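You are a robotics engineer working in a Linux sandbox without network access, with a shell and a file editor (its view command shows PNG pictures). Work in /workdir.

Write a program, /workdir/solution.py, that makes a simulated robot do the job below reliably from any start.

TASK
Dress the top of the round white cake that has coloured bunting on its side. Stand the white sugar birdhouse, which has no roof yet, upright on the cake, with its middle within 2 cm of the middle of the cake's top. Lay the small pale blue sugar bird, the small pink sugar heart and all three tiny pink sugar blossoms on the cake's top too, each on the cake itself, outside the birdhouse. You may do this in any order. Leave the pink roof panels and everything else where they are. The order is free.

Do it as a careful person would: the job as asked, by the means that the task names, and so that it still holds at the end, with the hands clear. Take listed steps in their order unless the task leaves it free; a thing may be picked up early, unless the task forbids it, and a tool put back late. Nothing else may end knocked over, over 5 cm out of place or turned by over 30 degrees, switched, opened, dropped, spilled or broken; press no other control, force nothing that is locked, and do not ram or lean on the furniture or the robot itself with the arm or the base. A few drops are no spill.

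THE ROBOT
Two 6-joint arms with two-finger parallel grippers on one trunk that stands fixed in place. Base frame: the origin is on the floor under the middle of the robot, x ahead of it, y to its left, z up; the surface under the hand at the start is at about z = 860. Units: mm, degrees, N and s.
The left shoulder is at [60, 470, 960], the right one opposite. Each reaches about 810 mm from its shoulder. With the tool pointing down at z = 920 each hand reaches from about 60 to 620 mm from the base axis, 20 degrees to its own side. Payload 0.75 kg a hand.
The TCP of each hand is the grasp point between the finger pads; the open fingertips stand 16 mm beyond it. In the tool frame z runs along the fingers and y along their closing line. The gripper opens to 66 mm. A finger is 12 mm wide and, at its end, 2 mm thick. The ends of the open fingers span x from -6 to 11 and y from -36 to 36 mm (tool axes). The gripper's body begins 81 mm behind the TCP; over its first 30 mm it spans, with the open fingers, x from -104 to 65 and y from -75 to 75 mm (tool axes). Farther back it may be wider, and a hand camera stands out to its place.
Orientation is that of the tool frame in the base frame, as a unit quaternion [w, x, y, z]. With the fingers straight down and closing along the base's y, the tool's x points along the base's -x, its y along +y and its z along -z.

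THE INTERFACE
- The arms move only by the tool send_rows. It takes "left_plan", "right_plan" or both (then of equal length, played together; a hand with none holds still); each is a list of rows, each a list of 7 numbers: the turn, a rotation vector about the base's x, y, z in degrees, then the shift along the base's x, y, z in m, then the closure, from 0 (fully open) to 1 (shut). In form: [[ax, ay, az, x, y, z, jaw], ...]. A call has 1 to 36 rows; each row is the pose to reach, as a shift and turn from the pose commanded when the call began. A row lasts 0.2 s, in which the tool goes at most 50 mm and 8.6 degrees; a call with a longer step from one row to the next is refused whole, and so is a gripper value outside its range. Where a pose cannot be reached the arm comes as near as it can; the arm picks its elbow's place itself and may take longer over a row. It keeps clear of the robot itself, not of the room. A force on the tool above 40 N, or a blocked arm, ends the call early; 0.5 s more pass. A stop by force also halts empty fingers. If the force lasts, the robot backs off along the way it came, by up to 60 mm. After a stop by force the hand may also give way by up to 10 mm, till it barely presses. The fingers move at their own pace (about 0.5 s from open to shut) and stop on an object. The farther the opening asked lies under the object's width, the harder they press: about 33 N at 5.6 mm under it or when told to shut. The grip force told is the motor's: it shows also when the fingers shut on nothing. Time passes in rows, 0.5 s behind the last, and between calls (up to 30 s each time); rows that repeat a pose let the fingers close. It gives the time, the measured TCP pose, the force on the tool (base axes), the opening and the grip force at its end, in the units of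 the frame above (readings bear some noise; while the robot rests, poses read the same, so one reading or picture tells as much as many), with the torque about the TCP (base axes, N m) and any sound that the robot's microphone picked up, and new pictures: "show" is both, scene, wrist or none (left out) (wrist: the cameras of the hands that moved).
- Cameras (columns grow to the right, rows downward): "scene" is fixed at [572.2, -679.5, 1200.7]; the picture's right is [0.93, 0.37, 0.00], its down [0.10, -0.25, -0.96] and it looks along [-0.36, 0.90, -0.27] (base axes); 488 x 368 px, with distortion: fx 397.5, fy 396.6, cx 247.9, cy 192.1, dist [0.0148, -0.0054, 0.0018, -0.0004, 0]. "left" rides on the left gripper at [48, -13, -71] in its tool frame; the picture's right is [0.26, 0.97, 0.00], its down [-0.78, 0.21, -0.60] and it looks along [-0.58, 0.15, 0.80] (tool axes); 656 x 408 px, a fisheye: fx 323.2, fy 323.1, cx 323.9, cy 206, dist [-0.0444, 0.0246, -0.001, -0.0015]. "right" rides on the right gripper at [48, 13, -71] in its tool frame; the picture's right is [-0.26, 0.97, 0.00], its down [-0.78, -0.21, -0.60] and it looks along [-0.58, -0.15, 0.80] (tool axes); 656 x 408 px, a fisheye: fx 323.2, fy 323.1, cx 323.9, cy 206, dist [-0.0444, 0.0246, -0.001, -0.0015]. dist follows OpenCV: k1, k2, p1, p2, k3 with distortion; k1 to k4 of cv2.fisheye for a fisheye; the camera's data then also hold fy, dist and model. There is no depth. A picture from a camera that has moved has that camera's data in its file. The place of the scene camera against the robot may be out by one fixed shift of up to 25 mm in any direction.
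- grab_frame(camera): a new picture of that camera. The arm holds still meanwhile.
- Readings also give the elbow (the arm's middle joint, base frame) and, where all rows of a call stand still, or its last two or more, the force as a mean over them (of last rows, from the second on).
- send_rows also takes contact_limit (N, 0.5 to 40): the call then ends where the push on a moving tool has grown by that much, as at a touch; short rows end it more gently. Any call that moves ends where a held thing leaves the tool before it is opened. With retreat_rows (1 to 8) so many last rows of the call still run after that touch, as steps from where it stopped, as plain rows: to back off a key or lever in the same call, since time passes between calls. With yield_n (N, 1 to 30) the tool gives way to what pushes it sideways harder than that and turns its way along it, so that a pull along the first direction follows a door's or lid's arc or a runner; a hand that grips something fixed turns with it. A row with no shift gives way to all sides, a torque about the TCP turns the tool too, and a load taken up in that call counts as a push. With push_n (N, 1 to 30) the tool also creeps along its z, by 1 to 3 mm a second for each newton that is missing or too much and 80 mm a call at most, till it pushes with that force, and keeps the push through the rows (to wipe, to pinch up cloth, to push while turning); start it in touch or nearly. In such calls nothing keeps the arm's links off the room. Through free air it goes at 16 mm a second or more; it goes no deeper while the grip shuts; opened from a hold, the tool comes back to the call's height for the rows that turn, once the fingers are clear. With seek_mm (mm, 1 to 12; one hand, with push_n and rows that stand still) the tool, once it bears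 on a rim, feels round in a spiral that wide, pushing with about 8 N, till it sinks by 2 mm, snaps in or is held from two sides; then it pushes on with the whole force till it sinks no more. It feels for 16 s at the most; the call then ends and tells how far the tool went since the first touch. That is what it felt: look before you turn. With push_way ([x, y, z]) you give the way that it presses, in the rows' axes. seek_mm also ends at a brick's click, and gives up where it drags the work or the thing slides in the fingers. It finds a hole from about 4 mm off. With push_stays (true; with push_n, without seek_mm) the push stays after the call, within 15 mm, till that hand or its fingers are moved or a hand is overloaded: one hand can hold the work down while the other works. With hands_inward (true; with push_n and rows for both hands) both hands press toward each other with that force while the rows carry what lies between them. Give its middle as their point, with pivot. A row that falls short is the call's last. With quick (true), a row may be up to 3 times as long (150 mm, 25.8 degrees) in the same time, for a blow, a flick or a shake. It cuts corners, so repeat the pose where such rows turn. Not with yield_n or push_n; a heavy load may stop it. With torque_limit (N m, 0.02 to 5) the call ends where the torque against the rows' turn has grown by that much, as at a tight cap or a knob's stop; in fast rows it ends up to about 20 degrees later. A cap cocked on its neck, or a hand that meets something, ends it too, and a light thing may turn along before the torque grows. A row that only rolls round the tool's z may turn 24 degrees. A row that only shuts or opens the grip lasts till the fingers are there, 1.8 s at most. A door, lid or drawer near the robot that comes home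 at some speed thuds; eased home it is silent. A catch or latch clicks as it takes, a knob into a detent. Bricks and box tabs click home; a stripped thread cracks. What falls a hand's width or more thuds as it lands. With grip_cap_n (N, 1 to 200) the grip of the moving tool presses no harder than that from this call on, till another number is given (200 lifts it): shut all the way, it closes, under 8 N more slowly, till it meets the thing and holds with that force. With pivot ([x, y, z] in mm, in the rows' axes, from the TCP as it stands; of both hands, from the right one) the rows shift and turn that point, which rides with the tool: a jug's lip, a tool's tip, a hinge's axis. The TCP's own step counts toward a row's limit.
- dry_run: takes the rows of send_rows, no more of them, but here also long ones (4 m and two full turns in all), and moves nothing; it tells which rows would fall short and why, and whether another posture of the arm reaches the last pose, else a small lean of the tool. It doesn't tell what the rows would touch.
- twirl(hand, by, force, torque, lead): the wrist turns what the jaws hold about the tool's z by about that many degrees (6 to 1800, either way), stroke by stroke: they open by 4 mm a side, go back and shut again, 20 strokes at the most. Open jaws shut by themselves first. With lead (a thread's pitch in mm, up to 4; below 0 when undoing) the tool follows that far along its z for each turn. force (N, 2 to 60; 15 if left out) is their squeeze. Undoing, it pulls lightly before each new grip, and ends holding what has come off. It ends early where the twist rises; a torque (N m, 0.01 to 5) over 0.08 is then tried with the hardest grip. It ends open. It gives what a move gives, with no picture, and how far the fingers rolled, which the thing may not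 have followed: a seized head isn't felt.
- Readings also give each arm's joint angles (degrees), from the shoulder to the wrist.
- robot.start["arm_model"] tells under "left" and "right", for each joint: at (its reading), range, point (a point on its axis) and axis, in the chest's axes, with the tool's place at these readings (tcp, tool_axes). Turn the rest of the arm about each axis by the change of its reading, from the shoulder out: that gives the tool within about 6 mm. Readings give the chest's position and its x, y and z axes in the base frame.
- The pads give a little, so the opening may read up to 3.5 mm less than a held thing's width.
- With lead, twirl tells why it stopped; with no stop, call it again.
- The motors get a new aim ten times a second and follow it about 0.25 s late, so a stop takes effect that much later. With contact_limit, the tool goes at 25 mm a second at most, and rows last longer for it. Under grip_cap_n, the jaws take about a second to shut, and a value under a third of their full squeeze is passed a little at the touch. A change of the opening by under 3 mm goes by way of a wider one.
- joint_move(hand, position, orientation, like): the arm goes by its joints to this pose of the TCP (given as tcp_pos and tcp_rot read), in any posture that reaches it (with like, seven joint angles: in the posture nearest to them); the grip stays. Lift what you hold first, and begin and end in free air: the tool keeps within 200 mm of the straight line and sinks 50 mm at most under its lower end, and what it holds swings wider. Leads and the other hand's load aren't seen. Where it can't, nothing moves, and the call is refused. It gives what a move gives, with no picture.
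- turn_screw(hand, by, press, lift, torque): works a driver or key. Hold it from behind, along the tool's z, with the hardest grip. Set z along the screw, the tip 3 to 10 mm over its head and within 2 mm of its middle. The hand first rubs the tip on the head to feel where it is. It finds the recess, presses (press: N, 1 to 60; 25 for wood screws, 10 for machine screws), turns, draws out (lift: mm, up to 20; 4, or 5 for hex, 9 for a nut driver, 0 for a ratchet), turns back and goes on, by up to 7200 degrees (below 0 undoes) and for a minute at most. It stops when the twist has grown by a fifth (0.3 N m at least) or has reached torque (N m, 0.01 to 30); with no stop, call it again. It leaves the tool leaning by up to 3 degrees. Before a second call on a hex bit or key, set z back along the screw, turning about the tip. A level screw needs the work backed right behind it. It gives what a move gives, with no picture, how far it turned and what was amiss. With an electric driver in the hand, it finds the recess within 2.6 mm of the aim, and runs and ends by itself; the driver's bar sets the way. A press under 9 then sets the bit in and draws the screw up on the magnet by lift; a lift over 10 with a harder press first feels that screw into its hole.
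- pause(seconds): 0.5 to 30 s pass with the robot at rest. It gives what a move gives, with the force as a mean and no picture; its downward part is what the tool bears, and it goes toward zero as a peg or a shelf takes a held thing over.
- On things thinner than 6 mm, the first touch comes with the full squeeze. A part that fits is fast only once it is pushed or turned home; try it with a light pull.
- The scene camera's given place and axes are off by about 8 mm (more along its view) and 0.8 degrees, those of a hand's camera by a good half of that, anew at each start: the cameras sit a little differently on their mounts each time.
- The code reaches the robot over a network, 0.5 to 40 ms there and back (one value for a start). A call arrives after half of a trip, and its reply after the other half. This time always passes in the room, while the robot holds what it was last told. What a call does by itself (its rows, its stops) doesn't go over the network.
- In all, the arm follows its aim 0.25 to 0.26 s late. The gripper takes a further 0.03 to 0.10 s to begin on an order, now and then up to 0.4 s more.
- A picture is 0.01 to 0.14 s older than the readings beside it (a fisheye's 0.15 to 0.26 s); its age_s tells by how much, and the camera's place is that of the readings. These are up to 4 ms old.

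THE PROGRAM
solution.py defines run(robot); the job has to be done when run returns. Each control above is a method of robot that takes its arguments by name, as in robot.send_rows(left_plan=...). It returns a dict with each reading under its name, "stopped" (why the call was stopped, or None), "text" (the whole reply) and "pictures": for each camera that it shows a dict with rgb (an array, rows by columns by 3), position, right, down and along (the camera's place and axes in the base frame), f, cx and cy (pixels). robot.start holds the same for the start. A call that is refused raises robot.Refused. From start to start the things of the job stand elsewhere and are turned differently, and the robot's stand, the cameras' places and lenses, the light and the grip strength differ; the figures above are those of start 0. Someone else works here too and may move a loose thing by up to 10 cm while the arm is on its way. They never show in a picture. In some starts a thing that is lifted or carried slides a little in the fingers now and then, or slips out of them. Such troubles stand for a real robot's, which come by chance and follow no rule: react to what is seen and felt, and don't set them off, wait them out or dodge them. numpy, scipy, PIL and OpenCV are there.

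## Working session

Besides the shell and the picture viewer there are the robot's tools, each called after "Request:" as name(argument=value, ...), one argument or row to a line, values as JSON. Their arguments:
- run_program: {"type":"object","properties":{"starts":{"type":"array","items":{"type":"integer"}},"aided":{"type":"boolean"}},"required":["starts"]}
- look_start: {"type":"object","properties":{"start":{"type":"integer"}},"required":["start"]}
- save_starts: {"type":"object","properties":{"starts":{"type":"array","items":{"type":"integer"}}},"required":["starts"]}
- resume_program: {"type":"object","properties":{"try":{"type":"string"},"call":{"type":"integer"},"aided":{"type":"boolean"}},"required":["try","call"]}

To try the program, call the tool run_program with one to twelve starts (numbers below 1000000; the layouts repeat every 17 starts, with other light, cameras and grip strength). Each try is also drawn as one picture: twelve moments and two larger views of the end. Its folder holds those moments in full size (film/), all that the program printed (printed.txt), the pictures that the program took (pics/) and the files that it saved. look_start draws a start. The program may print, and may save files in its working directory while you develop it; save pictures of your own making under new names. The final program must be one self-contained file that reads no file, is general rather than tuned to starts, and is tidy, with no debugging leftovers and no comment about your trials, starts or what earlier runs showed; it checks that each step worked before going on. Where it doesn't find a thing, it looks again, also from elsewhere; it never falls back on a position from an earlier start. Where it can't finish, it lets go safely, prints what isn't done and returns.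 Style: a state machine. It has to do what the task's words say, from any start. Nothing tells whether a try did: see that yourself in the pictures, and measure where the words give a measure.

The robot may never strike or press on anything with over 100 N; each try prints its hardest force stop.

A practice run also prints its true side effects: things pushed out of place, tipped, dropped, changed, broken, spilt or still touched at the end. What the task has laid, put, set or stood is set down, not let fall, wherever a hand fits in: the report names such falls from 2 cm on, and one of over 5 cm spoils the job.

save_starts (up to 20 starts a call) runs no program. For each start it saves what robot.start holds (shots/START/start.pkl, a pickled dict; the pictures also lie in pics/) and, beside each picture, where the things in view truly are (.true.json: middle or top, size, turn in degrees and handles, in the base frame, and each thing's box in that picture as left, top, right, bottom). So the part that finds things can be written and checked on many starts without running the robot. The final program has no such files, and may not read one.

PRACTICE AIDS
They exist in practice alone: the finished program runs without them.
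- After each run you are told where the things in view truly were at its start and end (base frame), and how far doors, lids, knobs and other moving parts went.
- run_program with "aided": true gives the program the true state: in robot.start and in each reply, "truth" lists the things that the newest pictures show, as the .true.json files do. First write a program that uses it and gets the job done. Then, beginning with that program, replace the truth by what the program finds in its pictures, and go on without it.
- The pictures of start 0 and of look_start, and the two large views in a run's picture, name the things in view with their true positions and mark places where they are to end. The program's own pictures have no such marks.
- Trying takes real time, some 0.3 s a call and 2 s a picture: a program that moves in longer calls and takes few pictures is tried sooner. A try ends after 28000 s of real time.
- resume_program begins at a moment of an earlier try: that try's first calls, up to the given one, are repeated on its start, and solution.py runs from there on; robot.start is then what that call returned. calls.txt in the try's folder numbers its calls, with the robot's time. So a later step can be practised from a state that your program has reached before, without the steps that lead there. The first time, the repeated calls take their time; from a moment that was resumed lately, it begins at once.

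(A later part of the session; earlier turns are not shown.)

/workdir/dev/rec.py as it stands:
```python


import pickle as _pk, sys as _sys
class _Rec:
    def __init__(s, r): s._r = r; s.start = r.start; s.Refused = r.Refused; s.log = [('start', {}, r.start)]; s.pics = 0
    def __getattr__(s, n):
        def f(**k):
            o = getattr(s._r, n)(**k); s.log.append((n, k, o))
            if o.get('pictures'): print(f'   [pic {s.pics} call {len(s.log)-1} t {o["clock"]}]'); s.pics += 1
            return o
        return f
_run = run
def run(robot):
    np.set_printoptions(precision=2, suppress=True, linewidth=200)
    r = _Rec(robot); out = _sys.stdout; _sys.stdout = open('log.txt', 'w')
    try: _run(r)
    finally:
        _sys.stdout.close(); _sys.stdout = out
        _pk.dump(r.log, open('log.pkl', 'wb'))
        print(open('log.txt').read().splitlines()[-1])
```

```bash
cd /workdir && cat src/c_things.py
```

```text
# ------------------------------------------------------------------ finding the things

WORK_ORIGIN = np.array([195.0, -480.0])         # where on the table the things are looked for
WORK_SIZE = np.array([465.0, 960.0])
CAKE_RADIUS, CAKE_HEIGHT = 76.0, 100.0
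CAKE_TOP = TABLE + CAKE_HEIGHT
CAKE_SHAPE = np.array([[*(radius * heading(angle)), z] for angle in range(0, 360, 8)
                       for radius, z in ((77, 2), (76, 93), (73.5, 98), (68, CAKE_HEIGHT))])
HOUSE_SIZE = np.array([67.0, 45.0, 91.0])       # from eave to eave, from gable to gable, height
HOUSE_FOOT = np.array([48.0, 45.0])
HOUSE_SHAPE = np.array([[x, y, z] for y in (-22.5, 22.5)
                        for x, z in ((-24, 0), (24, 0), (33.5, 60), (0, 91), (-33.5, 60))])
# The edges of the birdhouse that show between the fingers: their ends, the way across them, and
# whether the picture is sure to get darker that way.
HOUSE_EDGES = ([((-31, y, 59), (0, y, 91), (0, way, 0), True)
                for y, way in ((-22.5, -1), (-19.5, 1), (19.5, -1), (22.5, 1))]
               + [((34, 21 * y, 61), (0, 21 * y, 91), (0.5, 0.7 * y, 0.5), False) for y in (-1, 1)]
               + [((x, -19, z), (x, 19, z), (1, 0, 0.5 * (not sure)), sure)
                  for x, z, sure in ((-28.5, 59, True), (31.5, 59, False),
                                     (21, 0, False), (-23, 0, False))])
HOUSE_WALLS = ([(x, y, z) for y in (-21, 21) for x, z in
                ((-24, 58), (-12, 70), (0, 82), (12, 70), (24, 58), (0, 62), (-12, 50), (12, 50))]
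               + [(x, y, 55) for x in (-29, 29) for y in (-15, -9, -3, 3, 9, 15)])
SHAPES = {"cake": CAKE_SHAPE, "birdhouse": HOUSE_SHAPE}
PIECE_HEIGHT = 3.0
GLARE = 248                                     # from this value on a pixel counts as overexposed


@dataclass
class Kind:
    count: int
    tint: tuple         # log(red / green) and log(blue / green), against white
    tolerance: float
    size: tuple         # its least and greatest width as it lies flat
    yaws: range         # of the hand against its own, at which the fingers don't squeeze it out
    hub: float          # how far ahead of its middle they then bear on it
    overreach: float    # how far beyond that they pinch it
    span: float         # the least that they read on it
    grip: float         # N


KINDS = {
    "bird": Kind(1, (-0.09, 0.08), 0.07, (18.7, 30.2), range(0, 360, 180), 0.0, -1.0, 15.0, 6.0),
    "heart": Kind(1, (0.48, 0.32), 0.18, (12.5, 16.0), range(45, 360, 90), 1.6, 1.6, 11.0, 5.0),
    "blossom": Kind(3, (0.24, 0.12), 0.12, (9.9, 10.8), range(0, 360, 36), 0.0, 1.4, 7.5, 4.0),
}


class Solid:
    """A white convex thing of known shape, placed by the middle of its foot."""

    def __init__(self, name, place, yaw=0.0):
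        self.name, self.place, self.yaw = name, np.array(place, float), yaw
        self.pitch = 0.0                        # only in the hand is it ever aslant
        self.sighted, self.support = 0, 0.0     # outline points in sight; the share borne out
        self.seen = 0.0                         # when a picture last showed it

    def corners(self):
        return SHAPES[self.name] @ (about_z(self.yaw) @ about_y(self.pitch)).T + self.place

    def outline(self, view):
        """Points along the outline that a view has of it, and the outward direction at each."""
        rays = self.corners() - view.place
        ahead = rays.mean(0) / norm(rays.mean(0))
        across = np.linalg.svd(ahead[None])[2][1:]
        flat = rays @ across.T / np.maximum(rays @ ahead, 1)[:, None]
        loop = rays[cv2.convexHull(flat.astype(np.float32), returnPoints=False)[:, 0]]
        ends = np.roll(loop, -1, 0)
        normals = np.cross(loop, ends)
        normals *= (-np.sign(normals @ ahead) / norm(normals))[:, None]
        marks = np.r_[0, np.cumsum(norm(ends - loop))]
        way = np.interp(np.arange(1, marks[-1], 3), marks, np.arange(len(marks)))
        edge, share = way.astype(int), way[:, None] % 1
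        return view.place + loop[edge] + share * (ends - loop)[edge], normals[edge]

    def cover(self, view, margin):
        """A mask of the pixels that it takes up in a view, with a margin in mm."""
        points, outward = self.outline(view)
        outward, first = np.unique(outward, axis=0, return_index=True)
        limits = margin / norm(points[first] - view.place)
        inside = np.ones(view.free.shape, bool)
        for normal, limit in zip((outward @ view.axes).astype(np.float32), limits):
            inside &= view.rays @ normal < limit
        return inside.astype(np.float32)

    def edges(self, view, usable, reach):
        """For each outline point in sight: how far outside it white ends, and how clearly."""
        points, outward = self.outline(view)
        steps = np.linspace(-reach - 2, reach + 2, int(4 * reach) + 9)
        probes = points[:, None] + steps[:, None] * outward[:, None]
        seen = (view.sample(usable, probes).min(1) > 0.99) & (norm(points - view.place) < 520)
        if self.name == "birdhouse":        # without a roof it has no ridge
            seen &= points[:, 2] < self.place[2] + HOUSE_SIZE[2] - 1
        pale = view.sample(view.pale, probes)
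        drops = sum(pale[:, i:i - 8 or None] * np.sign(4 - i) for i in range(9)) / 4
        return points[seen], outward[seen], steps[4:-4][drops.argmax(1)][seen], drops.max(1)[seen]

    def fitted(self, views, others):
        """A copy, shifted and turned onto its outline in the views."""
        fit = Solid(self.name, self.place, self.yaw)
        usable = [unhidden(view, others) for view in views]
        for reach in (14, 8, 4, 3):
            points, outward, misses, drops = map(np.concatenate, zip(
                *(fit.edges(view, mask, reach) for view, mask in zip(views, usable))))
            rows = np.c_[outward[:, :2], np.radians(np.cross(points - fit.place, outward)[:, 2])]
            change = np.zeros(3)
            for _ in range(4):
                left = misses - rows @ change
                weighted = rows.T * np.clip(drops / 0.15, 0, 1) ** 2 / (1 + (3 * left / reach) ** 2)
                change = np.linalg.solve(weighted @ rows + 0.5 * np.eye(3), weighted @ misses)
            fit.place, fit.yaw = fit.place + np.r_[change[:2], 0], fit.yaw + change[2]
        good = (drops > 0.07) & (abs(misses - rows @ change) < 1.8)
        fit.sighted, fit.support = len(good), good.sum() / (len(good) + 12)
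        fit.seen = views[-1].clock
        return fit

    def fitted_around(self, view, others, radii, yaws):
        """The best of the fits that begin at its place or on rings around it."""
        shifts = [np.zeros(3)] + [np.r_[radius * heading(angle), 0] for radius in radii
                                  for angle in np.arange(0, 360, 45 * radii[0] / radius)]
        return max((Solid(self.name, self.place + shift, yaw).fitted([view], others)
                    for shift in shifts for yaw in yaws), key=lambda fit: fit.support)

    def missing_from(self, view, others, white):
        """Whether a view shows the coloured table where this should be."""
        inside = self.cover(view, -4) * unhidden(view, others) > 0.5
        coloured = abs(tints(view.rgb[inside]) - white).sum(-1) > 0.33
        return inside.sum() > 400 and np.mean(np.maximum(*view.surfaces())[inside] * coloured) > 0.6


def tints(rgb):
    """log(red / green) and log(blue / green) of pixels."""
    return np.log((rgb[..., ::2] + 10.0) / (rgb[..., 1:2] + 10.0))


def usual_tint(rgb):
    """The median tint of pixels, without the overexposed ones if enough others remain."""
    if not len(rgb):
        return np.zeros(2)
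    tint = tints(rgb)
    sound = (rgb.max(-1) < GLARE) & (norm(tint - np.median(tint, 0)) < 0.2)
    return np.median(tint[sound] if sound.mean() > 0.04 else tint, 0)


def unhidden(view, solids):
    """The pixels of a view that show neither the fingers nor any of the solids."""
    return np.min([view.free] + [1 - solid.cover(view, 2) for solid in solids if solid], 0)


def find_solids(name, views, others, yaws):
    """Fits of a solid to the white spots on the table that are about its size, the best first."""
    step, (width, _, height) = 4.0, np.ptp(SHAPES[name], axis=0)
    white, seen = 0, 0
    for view in views:
        usable = unhidden(view, others)
        both = cv2.merge([np.clip((view.pale - 0.6) / 0.15, 0, 1) * usable, usable])
        for z in TABLE + height * np.array([0.15, 0.45, 0.75]):
            layer = view.sample(both, table_grid(step, z, WORK_ORIGIN, WORK_SIZE))
            white, seen = white + layer[..., 0], seen + layer[..., 1]
    filled = (white / (seen + 0.5)) ** 2
    response = blur(filled, width / 6 / step) - blur(filled, width / 1.5 / step)
    fits = []
    for _ in range(4):
        row, col = map(int, np.unravel_index(response.argmax(), response.shape))
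        cv2.circle(response, (col, row), int(width / 2 / step), -1, -1)
        place = np.r_[WORK_ORIGIN + step * np.array([row, col]), TABLE]
        fits += [Solid(name, place, yaw).fitted(views, others) for yaw in yaws]
    return sorted(fits, key=lambda fit: -fit.support)


def find_held_house(view, pinch, house):
    """The birdhouse's foot and pitch between the fingers, by a random search along its edges."""
    starts, ends, ways, sure = (np.repeat(part, 10, 0) for part in zip(*HOUSE_EDGES))
    shares = np.tile(np.linspace(0.06, 0.94, 10), len(HOUSE_EDGES))[:, None]
    edges = starts + shares * (ends - starts)
    pivot, level_axes = 60 * UP, about_z(house.yaw)
    probes = np.float32(np.vstack([edges - 1.6 * ways, edges + 1.6 * ways, HOUSE_WALLS]) - pivot)
    image = cv2.merge([np.log(blur(np.float32(view.rgb.min(-1)), 1.5) + 20), view.pale])
    expected = np.r_[(house.place - pinch) @ level_axes + about_y(house.pitch) @ pivot,
                     0, house.pitch, 0]

    def scores(poses):      # each pose: the pivot's shift from the pinch point, and a turn about it
        axes, pivots = level_axes @ turn(poses[:, 3:]), pinch + poses[:, :3] @ level_axes.T
        points = probes @ np.float32(axes).transpose(0, 2, 1) + np.float32(pivots)[:, None]
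        light, dark, walls = np.split(view.sample(image, points), [len(sure), 2 * len(sure)], 1)
        steps = (light - dark)[..., 0] * (np.minimum(light, dark)[..., 0] > 2)
        return (np.clip(np.where(sure, steps, abs(steps)) / 0.2, -0.5, 1).mean(1)
                - 2 * ((walls[..., 0] > 2) & (walls[..., 1] < 0.55)).mean(1)
                - poses ** 2 @ [0, 0.004, 0, 0.002, 0, 0.002]
                + 0.2 * np.exp(-(poses - expected) ** 2 @ [0.02, 0, 0.02, 0, 0.03, 0]))

    random = np.random.default_rng(0)
    poses = np.vstack([random.uniform([-35, 0, -30, 0, -50, 0], [35, 0, 48, 0, 50, 0], (25000, 6)),
                       random.normal(expected, 1.5, (100, 6))])
    for spread in (2.5, 2, 1.5, 1, 0.7, 0):
        best = poses[np.argsort(-scores(poses))[:100]]
        poses = np.vstack([best, np.repeat(best, 30, 0)
                           + spread * random.normal(0, [1, 0.4, 1, 1, 2, 1], (3000, 6))])
    pose = best[:30].mean(0) if scores(best[:1])[0] > 0.5 else expected
    DBG("   held", pose - expected, scores(best[:1]))
    return pinch + level_axes @ (pose[:3] - turn(pose[3:]) @ pivot), pose[4]


def bare_spots(views):
    """Places on the table around which the pictures show nothing but wood."""
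    grid = table_grid(10, TABLE, WORK_ORIGIN, WORK_SIZE)
    wood = np.max([view.sample(view.surfaces()[0] * view.free, grid) for view in views], 0)
    return grid[::3, ::3][cv2.erode(wood, disc(6), borderValue=0)[::3, ::3] > 0.5]


def has_bunting(cake, views):
    angles, heights = np.meshgrid(np.radians(np.arange(0, 360, 2)), np.arange(50, 85, 2))
    radial = np.stack([np.cos(angles), np.sin(angles), 0 * angles], -1)
    band = cake.place + 0.98 * CAKE_RADIUS * radial + heights[..., None] * UP
    shares = [0.0]
    for view in views:
        rays = view.place - band
        facing = (rays * radial).sum(-1) > 0.4 * norm(rays)
        facing &= view.sample(view.free, band) > 0.99
        if facing.sum() > 200:
            shares.append(np.mean(view.sample(view.pale, band)[facing] < 0.6))
    return 0.05 < max(shares) < 0.7


@dataclass(eq=False)
class Piece:
    """A small decoration, placed by the middle of its underside."""
    name: str
    place: np.ndarray
    outline: np.ndarray     # seen from above, around its place
    flat: bool              # whether it has the size of one that lies flat
    coarseness: float       # mm to a pixel in the picture that gave its place
    seen: float             # when a picture last showed it
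    yaw: float = 0.0        # the bearing of the bird's length, the heart's tip or a blossom's petal
    fell: bool = False      # whether it may have fallen to where it lies
    confirmed: bool = False     # whether a second picture has shown it there

    def hull(self):
        return self.place[:2] + self.outline


def yaw_of(name, points):
    """A decoration's yaw, from the moments of its points about their middle."""
    length, corner, petal = (np.angle(((points @ [1, 1j]) ** n).sum(), deg=True) / n
                             for n in (2, 3, 5))
    tip = max((corner, corner + 120, corner + 240), key=lambda way: abs(wrap(way - length, 180)))
    return {"bird": length, "heart": tip, "blossom": petal}[name]


class Surface:
    """The table or the cake's top as one view shows it, laid flat: what stands out on it."""

    STEP = 0.7

    def __init__(self, view, usable, cake, level):
        self.view, self.cake, self.level = view, cake, level
        region = (WORK_ORIGIN, WORK_SIZE) if level == TABLE else (cake.place[:2] - 80, (160, 160))
        self.grid = grid = table_grid(self.STEP, level + PIECE_HEIGHT, *region)
        self.seen = seen = (view.sample(usable, grid) > 0.99) & (view.footprint(grid) < 2.4)
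        seen[[0, -1]] = seen[:, [0, -1]] = False
        self.rgb = view.sample(blur(view.rgb.astype(np.float32), 0.6), grid)
        if level == TABLE:      # wood lacks blue and the mat lacks red; the decorations have both
            red, green, blue = cv2.split(self.rgb + 10)
            red, blue = red / green, blue / green
            self.ground = view.sample(np.maximum(*view.surfaces()), grid) > 0
            signal = blue * np.clip((red - 0.3) / 0.45, 0, 1) * np.clip(green / 60, 0, 1)
            usual = np.median(np.r_[signal[seen & self.ground & (red > 1.1)], 0.7])
            signal = np.where(seen, np.clip(signal, usual - 0.05, 2), usual)
            self.strength = (signal - cv2.medianBlur(np.uint8(signal * 127), 71) / 127) / 0.1
        else:
            self.strength = norm(tints(self.rgb) - tints(self.icing())) * seen / 0.045
            self.ground = self.strength < 1

    def icing(self):
        """The colour that bare icing would have at each point; a glare bleaches it."""
        red, blue = usual_tint(self.rgb[self.seen])
        white = np.exp([red, 0, blue])
        gain = (self.rgb + 10)[..., [white.argmin()]] / white.min()
        return np.minimum(gain * white - 10, 255)

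    def bare_at(self, place):
        """Whether the view shows clearly that nothing lies at a place."""
        row, col = np.int32((place - self.grid[0, 0])[:2] / self.STEP)
        box = np.s_[max(row - 7, 0):row + 8, max(col - 7, 0):col + 8]
        return (self.view.footprint(place) < 1.4 and self.seen[box].sum() == 15 * 15
                and np.mean(self.strength[box] > 0.8) < 0.1)

    def blobs(self):
        """Each spot with ground around it: its points, its tint and the hidden share of its rim."""
        count, labels, boxes, _ = cv2.connectedComponentsWithStats(np.uint8(self.strength > 1))
        wall = CAKE_RADIUS + 5 if self.level == TABLE else 0
        for label in range(1, count):
            col, row, width, height, cells = boxes[label]
            if not 20 < cells * self.STEP ** 2 < 1400:
                continue
            box = np.s_[max(row - 9, 0):row + height + 9, max(col - 9, 0):col + width + 9]
            spot, seen, grid = labels[box] == label, self.seen[box], self.grid[box][..., :2]
            strength = spot * self.strength[box] / np.percentile(self.strength[box][spot], 80)
            blob, core = strength > 0.5, strength > 0.65
            if wall and norm(np.ptp(grid[core], axis=0)) < 0.82 * norm(np.ptp(grid[blob], axis=0)):
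                blob = core     # the rest is a glare on the wood
            near, far = (cv2.dilate(np.uint8(blob), disc(radius)) > 0 for radius in (2, 9))
            hidden, around = ~seen & (norm(grid - self.cake.place[:2]) > wall), far & seen & ~spot
            if self.ground[box][around].sum() > 0.6 * around.sum():
                yield (grid[blob], np.median(tints(self.rgb[box][strength > 0.85]), 0),
                       hidden[near & ~blob].mean())

    def pieces(self, white):
        """The decorations: known by size and rough tint if they lie flat, else by exact tint."""
        ways = np.array([heading(angle) for angle in range(0, 180, 10)])
        glaring = (self.rgb.min(-1) > GLARE)[self.seen].sum() > 0.25 * self.seen.sum()
        for points, tint, hidden in self.blobs():
            place = np.r_[points.mean(0), self.level]
            outline = cv2.convexHull(points)[:, 0] - place[:2]
            widths, coarseness = np.ptp(outline @ ways.T, axis=0), self.view.footprint(place)
            size, fits = np.array([widths.min(), widths.max()]), []
            for name, kind in KINDS.items():
                flat = (abs(size - kind.size) < 0.1 * size + max(0.4, 2 * coarseness - 1.6)).all()
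                off_tint = norm(tint - white - kind.tint) / kind.tolerance
                if (flat and off_tint < 1.4 and hidden < 0.15
                        or off_tint < 1 and 0.5 < size[1] / kind.size[1] < 2.1 and not hidden):
                    fits.append((not flat, off_tint, name))
            DBG2(self, place, size, coarseness, tint - white, fits)
            if fits:
                tilted, _, name = min(fits)
                if tilted and glaring:      # its pale parts may just be washed out
                    coarseness = np.inf
                yield Piece(name, place, outline, not tilted, coarseness, self.view.clock,
                            yaw_of(name, points - place[:2]))


def on_cake(thing):
    return thing is not None and thing.place[2] == CAKE_TOP


class Scene:
    """Where the cake, the birdhouse and the decorations are, as the newest pictures tell."""

    def __init__(self, cake, views):
        self.cake, self.pieces = cake, []
        self.cake_in_doubt = False  # whether the newest picture speaks against the cake's place
        self.load = None            # the thing in the hand
        self.fallen = set()         # the names of things that left the hand high over the cake
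        self.clock = views[-1].clock
        self.bare_spots = bare_spots(views)
        self.white = {hand: self.white_of([v for v in views if v.hand == hand]) for hand in SIDE}
        self.house = self.find_house(views, 0.5)
        for view in views:
            self.notice_house(view)
            self.notice_pieces(view)

    def white_of(self, views):
        """The tint that a camera gives to the cake's white top."""
        top = table_grid(4, CAKE_TOP, self.cake.place[:2] - 45, (90, 90))
        return usual_tint(np.vstack([v.sample(v.rgb, top)[v.sample(v.free, top) > 0.99]
                                     for v in views]))

    def find_house(self, views, support):
        fits = find_solids("birdhouse", views, [self.cake], (0, 45, 90, 135))
        return next((fit for fit in fits if fit.support > support and fit.sighted > 75), None)

    def find_house_around(self, view, middle):
        fit = Solid("birdhouse", middle).fitted_around(view, [self.cake], (30,), (0, 45, 90, 135))
        plain = fit.support > 0.72 and (fit.sighted > 60 or on_cake(fit))
        return fit if plain and norm(fit.place - middle) < 60 else None

    def offset(self, thing):
        return thing.place[:2] - self.cake.place[:2]

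    def forget(self, thing):
        self.pieces = [piece for piece in self.pieces if piece is not thing]
        if thing is self.house:
            self.house = None

    def lift(self, thing):
        if isinstance(thing, Piece):
            self.forget(thing)
        self.fallen.discard(thing.name)
        self.load = thing

    def release(self, place, outline):
        """Note where the load was set down; it counts once a picture has shown it there."""
        self.load.place, self.load.seen = place, -1.0
        if isinstance(self.load, Piece):
            self.pieces.append(Piece(self.load.name, place, outline, True, np.inf, -1.0))
        else:
            self.load.pitch = 0.0
        self.load = None

    def lose(self, height):
        """Note that the load has left the fingers at some height."""
        self.forget(self.load)
        if self.load and height > CAKE_TOP + 20:
            self.fallen.add(self.load.name)
        self.load = None

    def notice(self, view):
        self.clock = view.clock
        self.notice_cake(view)
        if self.load is None or self.load is not self.house:
            self.notice_house(view)
        self.notice_pieces(view)

    def notice_cake(self, view):
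        """Follow the cake and what lies on it. It takes a plain sight to show that it has moved."""
        fit = self.cake.fitted([view], [self.house])
        DBG('   cake fit', fit.place - self.cake.place, fit.sighted, round(fit.support, 2))
        self.cake_in_doubt = fit.sighted > 15 and (
            fit.support < 0.3 or norm(fit.place - self.cake.place) > 8)
        if self.cake_in_doubt:
            fit = self.cake.fitted_around(view, [self.house], (30, 60, 90), (0,))
            DBG('   cake gone', fit.place - self.cake.place, fit.sighted, round(fit.support, 2))
            found = fit.support > 0.69
        else:
            found = fit.support > 0.5 and fit.sighted > 70
        if found:
            for thing in filter(on_cake, self.pieces + [self.house]):
                thing.place = thing.place + (fit.place - self.cake.place)
            self.cake, self.cake_in_doubt = fit, False

    def notice_house(self, view):
        self.house = (self.house and self.follow_house(view) or self.find_house([view], 0.72)
                      or self.find_house_around(view, self.cake.place + CAKE_HEIGHT * UP))

    def follow_house(self, view):
        """The birdhouse as a view shows it, or as it was if that can't tell; None if it's gone."""
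        house = self.house
        fit = house.fitted([view], [self.cake])
        DBG('   house fit', fit.place - self.cake.place, round(fit.yaw), fit.sighted, round(fit.support, 2))
        unmoved = norm(fit.place - house.place) < 6 and abs(fit.yaw - house.yaw) < 6
        close_up = norm(view.place - house.place) < 240 and not on_cake(house)
        if (fit.support > 0.66 and (fit.sighted > 42 or on_cake(fit))
                or unmoved and close_up and fit.support > 0.58 and fit.sighted > 28):
            return fit
        if house.missing_from(view, [self.cake], self.white[view.hand]):
            return None
        doubtful = fit.sighted > 42 and fit.support < 0.58 and not on_cake(house)
        return doubtful and self.find_house_around(view, house.place) or house

    def notice_pieces(self, view):
        rim = self.cake.place + [[*(71 * heading(way)), CAKE_HEIGHT] for way in range(0, 360, 6)]
        top = cv2.fillPoly(np.zeros_like(view.free), [np.int32(np.round(view.pixels(rim)))], 1)
        in_front = [self.house] if self.house and self.house.place[2] > TABLE + 50 else []
        for level, usable in ((TABLE, unhidden(view, [self.cake, self.house])),
                              (CAKE_TOP, top * unhidden(view, in_front))):
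            surface = Surface(view, usable, self.cake, level)
            known = [piece for piece in self.pieces if piece.place[2] == level]
            for new in surface.pieces(self.white[view.hand]):
                old = min(known, key=lambda piece: norm(piece.place - new.place), default=None)
                if old and norm(old.place - new.place) < (12 if old.name == new.name else 5):
                    known.remove(old)
                    self.update(old, new, view)
                else:
                    new.fell = new.name in self.fallen
                    self.pieces.append(new)
            for piece in known:
                if surface.bare_at(piece.place):
                    self.forget(piece)
        for name, kind in KINDS.items():
            alike = [piece for piece in self.pieces if piece.name == name]
            alike.sort(key=lambda piece: (on_cake(piece) or piece.flat, piece.seen))
            for piece in alike[:-kind.count]:
                self.forget(piece)

    def update(self, old, new, view):
        """Take over a better sighting. A slanting view may mislead about whether it lies flat."""
        old.seen, old.confirmed, new.confirmed = new.seen, True, True
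        unmoved, away = norm(new.place - old.place) < 3, view.place - new.place
        slant = norm(away[:2]) / away[2]
        if on_cake(old) and old.flat and not new.flat and slant > 1.1:
            return
        good_enough = 1.2 if new.flat else min(0.9, old.coarseness + 0.1) if unmoved else 0.9
        if new.coarseness < max(good_enough, old.coarseness):
            new.flat = new.flat and (old.flat or slant < 0.5 or old.coarseness > 0.9)
            if unmoved and new.flat and old.flat:
                new.coarseness = min(new.coarseness, old.coarseness)
            new.fell = old.fell
            self.pieces[self.pieces.index(old)] = new
```

```bash
cd /workdir && cat src/d_planner.py
```

```text
# ------------------------------------------------------------------ planning

LEANS = (0, 8, 15, 21, 26, 31, 38)
SURE_LEAN = 26              # beyond it the pads catch too little of a flat thing to be sure of it
# Height, opening and cost of the grips on the birdhouse: below its hole, or else above it.
HOUSE_GRIPS = ((22.0, 64.0, 0), (22.0, 57.0, 3), (56.0, 62.0, 10), (72.0, 56.0, 15))
TILTS = (0, 5, -5, 10, -10, 15, -15)     # at which the birdhouse still settles on its foot
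SWINGS = (0, 6, -6, 12, -12, 18, -18)    # off the best yaws for taking a decoration
FINGER_ROOM = 7.0           # between each open finger and a decoration
RING = (45.0, 49.0)         # the decorations' distances from the middle of the cake
HEADROOM = 17.0             # under the fingertips while they travel
HOVER = 22.0                # likewise, over a thing that is about to be taken
HOUSE_HANG = 82.0           # how far the birdhouse may slide below them and still be held
HOUSE_NEAR = 110.0          # within this distance it may keep the hand from a decoration
ASIDES = (0, 1.5, 3, 4.5, 6, 9)     # how far the fingers may pass by the middle of what they push
NUDGES = (9, 28, 50)        # how far one that can't be taken is pushed: on the cake; on the table


def box_points(low, high):
    points = np.array(list(itertools.product(
        *(np.linspace(a, b, int((b - a) / 11) + 2) for a, b in zip(low, high)))))
    return points[((points == low) | (points == high)).any(1)]


GRIPPER_BODY = np.vstack([box_points((-32, -75, -111), (32, 75, -81)),          # rail
                          box_points((-104, -22, -150), (-55, 22, -100)),       # bracket
                          box_points((42, -25, -90), (67, 25, -66)),            # hand camera
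                          box_points((-33, -33, -235), (33, 33, -122))])        # wrist


def gripper_points(opening):
    """Points all over the gripper, in tool axes."""
    shares, points = np.linspace(0, 1, 4, endpoint=False)[:, None, None], [GRIPPER_BODY]
    for side in (-1, 1):
        sections = finger_sections(opening, side)[:, [0, 1, 3, 2]]
        sides = np.roll(sections, 1, 1) - sections
        rings = np.concatenate([sections + share * sides for share in shares], 1)
        points += [np.vstack(a + shares * (b - a)) for a, b in zip(rings, rings[1:])]
    return np.vstack(points)


def distance_to_house(points, place, yaw, size=HOUSE_SIZE[:2]):
    """From points to a birdhouse seen from above, or to its foot alone; below 0 inside."""
    beyond = abs((points[..., :2] - place[:2]) @ about_z(yaw)[:2, :2]) - size / 2
    return norm(np.maximum(beyond, 0)) + np.minimum(beyond.max(-1), 0)


def strain(hand, stance):
    """How awkward a stance is for the arm; infinite where it can't take it with ease."""
    q = stance_joints(hand, stance)
    return (max(0, 58 - q[2]) / 10) ** 2 + (q[5] / 130) ** 2 if comfortable(q) else np.inf


def lean_cost(thing, lean):
    """The more the fingers lean, the less of a flat decoration their pads catch."""
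    return (lean / 20) ** 2 + (max(0, lean - 10) / 8) ** 2 * isinstance(thing, Piece)


def stance_at(hand, point, yaw, lean):
    """A stance, its yaw counted so that turning to it never winds up the wrist."""
    swing = bearing(point - shoulder(hand))
    return np.r_[point, swing + wrap(yaw - swing), lean]


def raised(hand, stance, z):
    """A stance at another height; nearer to the shoulder, or leant less, if the arm needs that."""
    outward = heading(bearing(stance[:2] - shoulder(hand)[:2]))
    for share, back in itertools.product((1, 0.75, 0.5, 0.25, 0), range(0, 211, 3)):
        moved = np.r_[stance[:2] - back * outward, z, stance[3], share * stance[4]]
        q = stance_joints(hand, moved)
        if q[2] > 40 and q[4] < 118:
            break
    return moved


def withdrawn(hand, stance, z):
    """A higher stance nearer to the shoulder, reached without a sideways move of the fingers."""
    way = heading(stance[3])
    outward = way * (way @ heading(bearing(stance[:2] - shoulder(hand)[:2])))
    return np.r_[stance[:2] - 0.6 * (z - stance[2]) * outward, z, stance[3:]]


def cheapest(options, further_cost):
    """Of pairs of a cost and an option, the pair that costs least once a further cost is added."""
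    least, best = np.inf, None
    for cost, option in sorted(options, key=lambda pair: pair[0]):
        if cost >= least:
            break
        cost += further_cost(option)
        if cost < least:
            least, best = cost, option
    return least, best


@dataclass
class Grasp:
    hand: str
    stance: np.ndarray
    opening: float
    width: float
    outline: np.ndarray     # of the thing seen from above, around the pinch point at yaw 0
    height: float           # of the pinch point over the thing's underside

    def __post_init__(self):
        self.upright = self.stance[4]       # the lean at which the thing is upright
        self.foot = pinch_point(self.upright) - self.height * tool_axes(0, self.upright)[2]

    def holding_at(self, spot, yaw, tilt=0):
        """The stance that holds the thing with its foot, which is kept in tool axes, at a spot."""
        lean = self.upright + tilt
        return stance_at(self.hand, spot - tool_axes(yaw, lean) @ (self.foot - pinch_point(lean)),
                         yaw, lean)

    @property
    def depth(self):
        """How far the thing reaches up between the fingers."""
        return HOUSE_SIZE[2] - self.height if self.height else 0.0

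    @property
    def hang(self):
        """How far below the pinch point the thing may come."""
        return HOUSE_HANG if self.height else 0.0

    @property
    def hover(self):
        """The stance for the last look before sinking."""
        return raised(self.hand, self.stance, self.stance[2] + HOVER + self.depth)


@dataclass
class Nudge:
    hand: str
    stance: np.ndarray
    stroke: np.ndarray      # added to the stance
    opening = depth = 0.0

    @property
    def hover(self):
        """Likewise; set back, since a nudge may begin too near a wall to come down along it."""
        return raised(self.hand, self.stance - np.r_[7 * heading(self.stance[3]), 0, 0, 0],
                      self.stance[2] + HOVER)


class Planner:
    """Finds stances for taking and laying things that the arms reach without touching anything."""

    def __init__(self, scene):
        self.scene = scene
        self.chance = np.random.default_rng(0)      # so that a nudge in vain isn't repeated exactly

    def clearance(self, stance, points, *ignore):
        """The least gap from the gripper's points to the things; high parts need a wider one."""
        scene, house, spare = self.scene, self.scene.house, 0.04 * (TIP_Z - points[:, 2])
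        tcp, axes = stance_pose(stance)
        points = tcp + points @ axes.T
        gaps = [np.full(len(points), 60.0)]

        def gap(level_gap, top, rounding=0):
            beyond = np.maximum(np.array([level_gap, points[:, 2] - top]) + rounding, 0)
            return np.hypot(*beyond) - rounding - spare

        cake_top = CAKE_TOP if house else CAKE_TOP + HOUSE_SIZE[2]      # it may stand there unseen
        if stance[2] < cake_top - 5:
            gaps.append(gap(norm(points[:, :2] - scene.cake.place[:2]) - CAKE_RADIUS, cake_top, 6))
        if house and house not in ignore:
            gaps.append(gap(distance_to_house(points, house.place, house.yaw),
                            house.place[2] + HOUSE_SIZE[2]))
        for piece in scene.pieces:
            if piece not in ignore and norm(piece.place - stance[:3]) < 70:
                gaps.append(gap(norm(points[:, :2] - piece.place[:2]) - norm(piece.outline).max(),
                                piece.place[2] + 5))
        return np.min(gaps)

    def is_clear(self, start, end, points, ignore, gap):
        return all(self.clearance(start + share * (end - start), points, ignore) > gap
                   for share in np.linspace(0, 1, int(norm(end - start) / 10) + 2))

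    def awkwardness(self, hand, stance, points, *ignore, least_gap=2):
        cost = strain(hand, stance)
        gap = self.clearance(stance, points, *ignore) if np.isfinite(cost) else -np.inf
        return cost + (max(0, 14 - gap) / 4) ** 2 if gap > least_gap else np.inf

    def grasp(self, thing, hands=SIDE):
        """The best way to take a thing so that it can also be laid on the cake, or None."""
        best, leans = {}, LEANS[:-1] if thing.name == "blossom" else LEANS
        for yaw, point, misfit, opening, width, outline in self.grips(thing):
            points = gripper_points(opening)
            for hand, lean in itertools.product(hands, leans):
                stance = stance_at(hand, point, yaw, lean)
                cost = misfit + lean_cost(thing, lean)
                cost += self.awkwardness(hand, stance, points, thing)
                if cost < best.get((hand, lean), [np.inf])[0]:
                    best[hand, lean] = cost, Grasp(hand, stance, opening, width, outline,
                                                   point[2] - thing.place[2])

        def onward(grasp):
            top = raised(grasp.hand, grasp.stance, CAKE_TOP + HEADROOM + grasp.hang)
            if not self.is_clear(grasp.stance, top, gripper_points(grasp.opening), thing, 2):
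                return np.inf
            return max(0, self.placing(thing, grasp)[0] - 1.5)

        return cheapest(best.values(), onward)[1]

    @staticmethod
    def grips(thing):
        """Ways to close on a thing: across the gables, or about as a decoration's shape demands."""
        if isinstance(thing, Solid):
            for yaw, (height, opening, cost) in itertools.product((0, 180), HOUSE_GRIPS):
                yield (thing.yaw + yaw, thing.place + height * UP, cost, opening, HOUSE_SIZE[1],
                       HOUSE_SHAPE[:, :2])
        elif thing.flat:
            kind = KINDS[thing.name]
            for aside, swing in itertools.product(kind.yaws, SWINGS):
                yaw = thing.yaw + aside + swing
                outline = thing.outline @ about_z(yaw)[:2, :2]
                width, hub = np.ptp(outline[:, 1]), kind.hub * heading(aside)[0]
                pinch = np.array([hub + kind.overreach, outline[:, 1].min() + width / 2, 0])
                misfit = 36 * abs(swing) / kind.yaws.step + 2 * (hub < 0)   # best with it ahead
                yield (yaw, thing.place + about_z(yaw) @ pinch, misfit, width + 2 * FINGER_ROOM,
                       width, outline - pinch[:2])

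    def has_room(self, piece, spot):
        """Whether a spot on the level of a decoration is off the edges and off the other things."""
        scene, level = self.scene, piece.place[2]
        out = norm(spot - scene.cake.place[:2])
        gaps = [CAKE_RADIUS - 10 - out] if on_cake(piece) else [
            out - CAKE_RADIUS, *(spot - WORK_ORIGIN - 10), *(WORK_ORIGIN + WORK_SIZE - 60 - spot)]
        if scene.house.place[2] == level:
            gaps.append(distance_to_house(spot, scene.house.place, scene.house.yaw))
        return min(gaps + [norm(spot - other.hull()).min() - 3 for other in scene.pieces
                           if other is not piece and other.place[2] == level]) > 10

    def confinement(self, piece, spot):
        """How awkward it would be to take a decoration at a spot, however it is turned."""
        points = gripper_points(30)
        return np.mean([min([30] + [
            lean_cost(piece, lean)
            + self.awkwardness(hand, stance_at(hand, spot, yaw, lean), points, piece)
            for hand, lean, yaw in itertools.product(SIDE, LEANS[:5], (way, way + 180))])
            for way in range(0, 180, 45)])

    def nudge(self, piece, hands=SIDE, most_confined=np.inf):
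        """A stroke of the shut fingers that tips a decoration flat and into the open, or None."""
        options, points = [], gripper_points(0)
        pushes = NUDGES[:1] if on_cake(piece) else NUDGES[1:]
        for way, push in itertools.product(range(0, 360, 10), pushes):
            along, end = piece.outline @ heading(way), piece.place + np.r_[push * heading(way), 0]
            cost = self.confinement(piece, end) if self.has_room(piece, end[:2]) else np.inf
            if cost >= most_confined:
                continue
            cost += push / 12 + (0 if piece.flat else np.ptp(along))
            stroke = np.r_[(push + FINGER_ROOM) * heading(way), 0, 0, 0]
            behind = piece.place[:2] + (along.min() - FINGER_ROOM - 2) * heading(way)
            for hand, lean, side, aside in itertools.product(hands, LEANS, (-90, 90), ASIDES):
                point = np.r_[behind - aside * heading(way + side), piece.place[2]]
                misfit = aside * (1 + lean / 10) + (lean / 20) ** 2 + self.chance.uniform(0, 2)
                options.append((cost + misfit,
                                Nudge(hand, stance_at(hand, point, way + side, lean), stroke)))

        def effort(nudge):      # on its way the hand may push other decorations too, if it must
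            worst = self.awkwardness(nudge.hand, nudge.stance, points, piece, least_gap=0)
            if np.isinf(worst):
                return worst
            worst = max(worst,
                        self.awkwardness(nudge.hand, nudge.hover, points, piece, least_gap=3))
            for share in np.linspace(0.2, 1, 5):
                at = nudge.hand, nudge.stance + share * nudge.stroke, points
                worst = max(worst, min(self.awkwardness(*at, piece, least_gap=0),
                                       self.awkwardness(*at, *self.scene.pieces, least_gap=0) + 20))
            return worst

        return cheapest(options, effort)[1]

    def hindered(self, piece):
        """Whether the birdhouse is near a decoration that could be reached without it."""
        if norm((piece.place - self.scene.house.place)[:2]) > HOUSE_NEAR:
            return False
        planner = Planner(copy.copy(self.scene))
        planner.scene.house = Solid("birdhouse", (0, 0, 0))
        return bool(planner.grasp(piece) or planner.nudge(piece))

    def house_pose(self):
        """Where the birdhouse stands on the cake, or is meant to."""
        house, middle = self.scene.house, self.scene.cake.place + CAKE_HEIGHT * UP
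        if on_cake(house) and house is not self.scene.load:
            return house.place, house.yaw
        hand = "left" if house and house.place[1] > middle[1] else "right"
        return middle, bearing(middle - shoulder(hand))

    def in_place(self, thing):
        """Whether a thing was set down on the cake and is where it should be."""
        offset = self.scene.offset(thing)
        if isinstance(thing, Solid):
            return on_cake(thing) and thing.name not in self.scene.fallen and norm(offset) < 13
        return (on_cake(thing) and thing.flat and not thing.fell
                and norm(offset + thing.outline).max() < 71
                and distance_to_house(thing.hull(), *self.house_pose(), HOUSE_FOOT).min() > 1)

    def placing(self, thing, grasp):
        """The cost of letting go of a thing on the cake; the spot and the stance, or None."""
        middle, house_pose = self.scene.cake.place + CAKE_HEIGHT * UP, self.house_pose()
        others = [piece.hull() for piece in self.scene.pieces
                  if on_cake(piece) and piece is not thing]
        options = []
        if isinstance(thing, Solid):
            for yaw in range(0, 360, 5):
                room = min([distance_to_house(hull, middle, yaw, HOUSE_FOOT).min()
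                            for hull in others], default=30)
                tilts = TILTS if thing is self.scene.load else TILTS[:1]
                options += [((max(0, 14 - room) / 3) ** 2, middle, yaw, tilt)
                            for tilt in tilts if room > 3]
        else:
            for radius, angle, yaw in itertools.product(RING, range(0, 360, 12), range(0, 360, 20)):
                spot = middle + np.r_[radius * heading(angle), 0]
                hull = spot[:2] + grasp.outline @ about_z(yaw)[:2, :2].T
                room = min([distance_to_house(hull, *house_pose).min(),
                            CAKE_RADIUS - norm(hull - middle[:2]).max()]
                           + [norm(hull[:, None] - other).min() - 4 for other in others])
                if room > 5:
                    options.append(((max(0, 15 - room) / 3) ** 2, spot, yaw, 0))
        return self.letting_go(thing, grasp, options)

    def putting_back(self, thing, grasp, near):
        """A bare spot for the birdhouse, else the spot where a thing was taken; and the stance."""
        options = []
        if isinstance(thing, Solid):
            spots = [spot for spot in self.scene.bare_spots if all(
                norm(spot - piece.place) > HOUSE_NEAR + 15 for piece in self.scene.pieces)
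                and norm(spot - self.scene.cake.place) > CAKE_RADIUS + 100]
            options = [(norm((spot - near)[:2]) / 30, spot, grasp.stance[3] + swing, tilt)
                       for spot in spots for swing in range(-60, 61, 30) for tilt in TILTS]
        origin = grasp.stance[:3] - grasp.height * UP
        return self.letting_go(thing, grasp, options)[1] or (origin, grasp.stance)

    def letting_go(self, thing, grasp, options):
        """The best of some options, each a cost, a spot, a yaw and a tilt of the thing."""
        hand, points = grasp.hand, gripper_points(grasp.opening - 4)

        def effort(spot, stance):
            clear = (withdrawn(hand, stance, spot[2] + HOUSE_SIZE[2] + HEADROOM)
                     if isinstance(thing, Solid) else stance + np.r_[HEADROOM * UP, 0, 0])
            return (strain(hand, clear) + abs(stance[3] - grasp.stance[3]) / 300
                    + self.awkwardness(hand, stance, points, thing))

        return cheapest([(cost + (tilt / 4) ** 2, (spot, grasp.holding_at(spot, yaw, tilt)))
                         for cost, spot, yaw, tilt in options], lambda option: effort(*option))

    def route(self, hand, start, goal, opening, hang):
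        """Stances that lead up, over everything and down; a load may hang below the fingertips."""
        points = gripper_points(opening)
        for level in (CAKE_TOP + HEADROOM + hang, CAKE_TOP + HOUSE_SIZE[2] + HEADROOM):
            a, b = (raised(hand, stance, max(stance[2], level)) for stance in (start, goal))
            if self.is_clear(a, b, points, self.scene.load, 6):
                break
        return [a, b] if goal[2] >= level else [a, b, goal]
```

```bash
cd /workdir && cat > /tmp/w.py <<'E'
# pictures of a run by number
import sys,glob,cv2,numpy as np
run=sys.argv[1];cols=int(sys.argv[2]);sc=float(sys.argv[3]);tiles=[]
for n in sys.argv[4:]:
    f=[f for f in glob.glob(f'/workdir/runs/{run}/pics/{int(n):03d}_*.png') if 'scene' not in f][0]
    im=cv2.resize(cv2.imread(f),None,fx=sc,fy=sc);cv2.putText(im,f.split('/')[-1],(3,16),0,0.55,(0,0,255),2);tiles.append(im)
while len(tiles)%cols: tiles.append(0*tiles[0])
cv2.imwrite('/tmp/a.png',np.vstack([np.hstack(tiles[i:i+cols]) for i in range(0,len(tiles),cols)]))
E
python /tmp/w.py 042_start550072 3 0.9 56 94 100 110 122 123 125 126 127 130 146 155; cat dev/load.py; cat build.sh; ls dev
```

```text
import sys,pickle,time,glob,json,os
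STAT=STAT2=DBG=DBG2=lambda *a,**k:None
for f in sorted(glob.glob('/workdir/src/[a-e]_*.py')): exec(compile(open(f).read(),f,'exec'))
np.set_printoptions(precision=2,suppress=True,linewidth=200)
def views_of(run):
    L=pickle.load(open(f'/workdir/runs/{run}/log.pkl','rb'))
    V=[]
    for n,k,o in L[1:]:
        for h in SIDE:
            if h in (o.get('pictures') or {}): V.append(View(h,o))
    return L,V
def truth_of(s):
    T={}
    for f in glob.glob(f'/workdir/shots/{s%17}/pics/*.true.json')+glob.glob(f'/workdir/shots/{s%17}/*.true.json'):
        j=json.load(open(f))
        for o in (j if isinstance(j,list) else j.get('things',j)):
            T[(o['name'],tuple(np.round(o.get('centre') or o.get('top'))))]=o
    return list(T.values())
def truth_of(s):
    T={}
    for f in glob.glob(f'/workdir/shots/{s%17}/pics/*.true.json'):
        for o in json.load(open(f))['things']:
            if o['name'].startswith(('sugar b','sugar h','display cake')): T[(o['name'],tuple(np.round(o.get('centre') or o.get('top'))))]=o
    return list(T.values())
def calibrated(s):
    L,V=views_of(f'006_start{s}')
    off,mounts,P=pickle.load(open(f'/tmp/cal{s}.pkl','rb'))
    for v,p in zip(V,P): v.place,v.axes,v.slack=p; v.mask_fingers(mounts[v.hand])
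    return V
def sheet(ims,cols,name,scale=1):
    ims=list(ims)
    while len(ims)%cols: ims.append(np.zeros_like(ims[0]))
    im=np.vstack([np.hstack(ims[i:i+cols]) for i in range(0,len(ims),cols)])
    if scale!=1: im=cv2.resize(im,None,fx=scale,fy=scale,interpolation=cv2.INTER_AREA if scale<1 else cv2.INTER_NEAREST)
    cv2.imwrite(name,np.ascontiguousarray(im[...,::-1]))
STARTS=(0,2,3,5,6,7,9,13,14,15)
def replay(run):
    L,V=views_of(run);f=f'/tmp/cal_{run}.pkl'
    if os.path.exists(f):
        C=Calibration.__new__(Calibration);C.offsets,C.mounts,sl=pickle.load(open(f,'rb'))
        for v,s in zip(V,sl): v.slack=s
    else:
        C=Calibration(V[:10]);pickle.dump((C.offsets,C.mounts,[v.slack for v in V[:10]]),open(f,'wb'))
    for v in V: v.mask_fingers(C.mounts[v.hand]);C.locate(v)
    return L,V,C
#!/bin/bash
cd /workdir
python - "$@" <<'PY'
import glob,sys
parts=[open(f).read().strip('\n') for f in sorted(glob.glob('src/*.py'))]
s='\n\n\n'.join(parts)+'\n'
for a in sys.argv[1:]:
    if a.endswith('.py'): s+=open(a).read()
if 'dev' in sys.argv: s+='\nDBG = print\nDBG2 = lambda *a: None\n'+open('dev/rec.py').read()
else: s=''.join(l for l in s.splitlines(True) if not l.lstrip().startswith('DBG'))
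open('solution.py','w').write(s)
compile(s,'solution.py','exec')
print(len(s.splitlines()),'lines')
PY
ba.py
exp_belief.py
exp_bird.py
exp_bl.py
exp_drop.py
exp_drop2.py
exp_heart.py
exp_house.py
exp_lift.py
exp_push.py
fing.py
fitkin.py
geo.py
kin.py
lab.py
lab_head.py
load.py
rec.py
solution_031.py
solution_041.py
src_031
src_041
test_cal.py
trace.py
```

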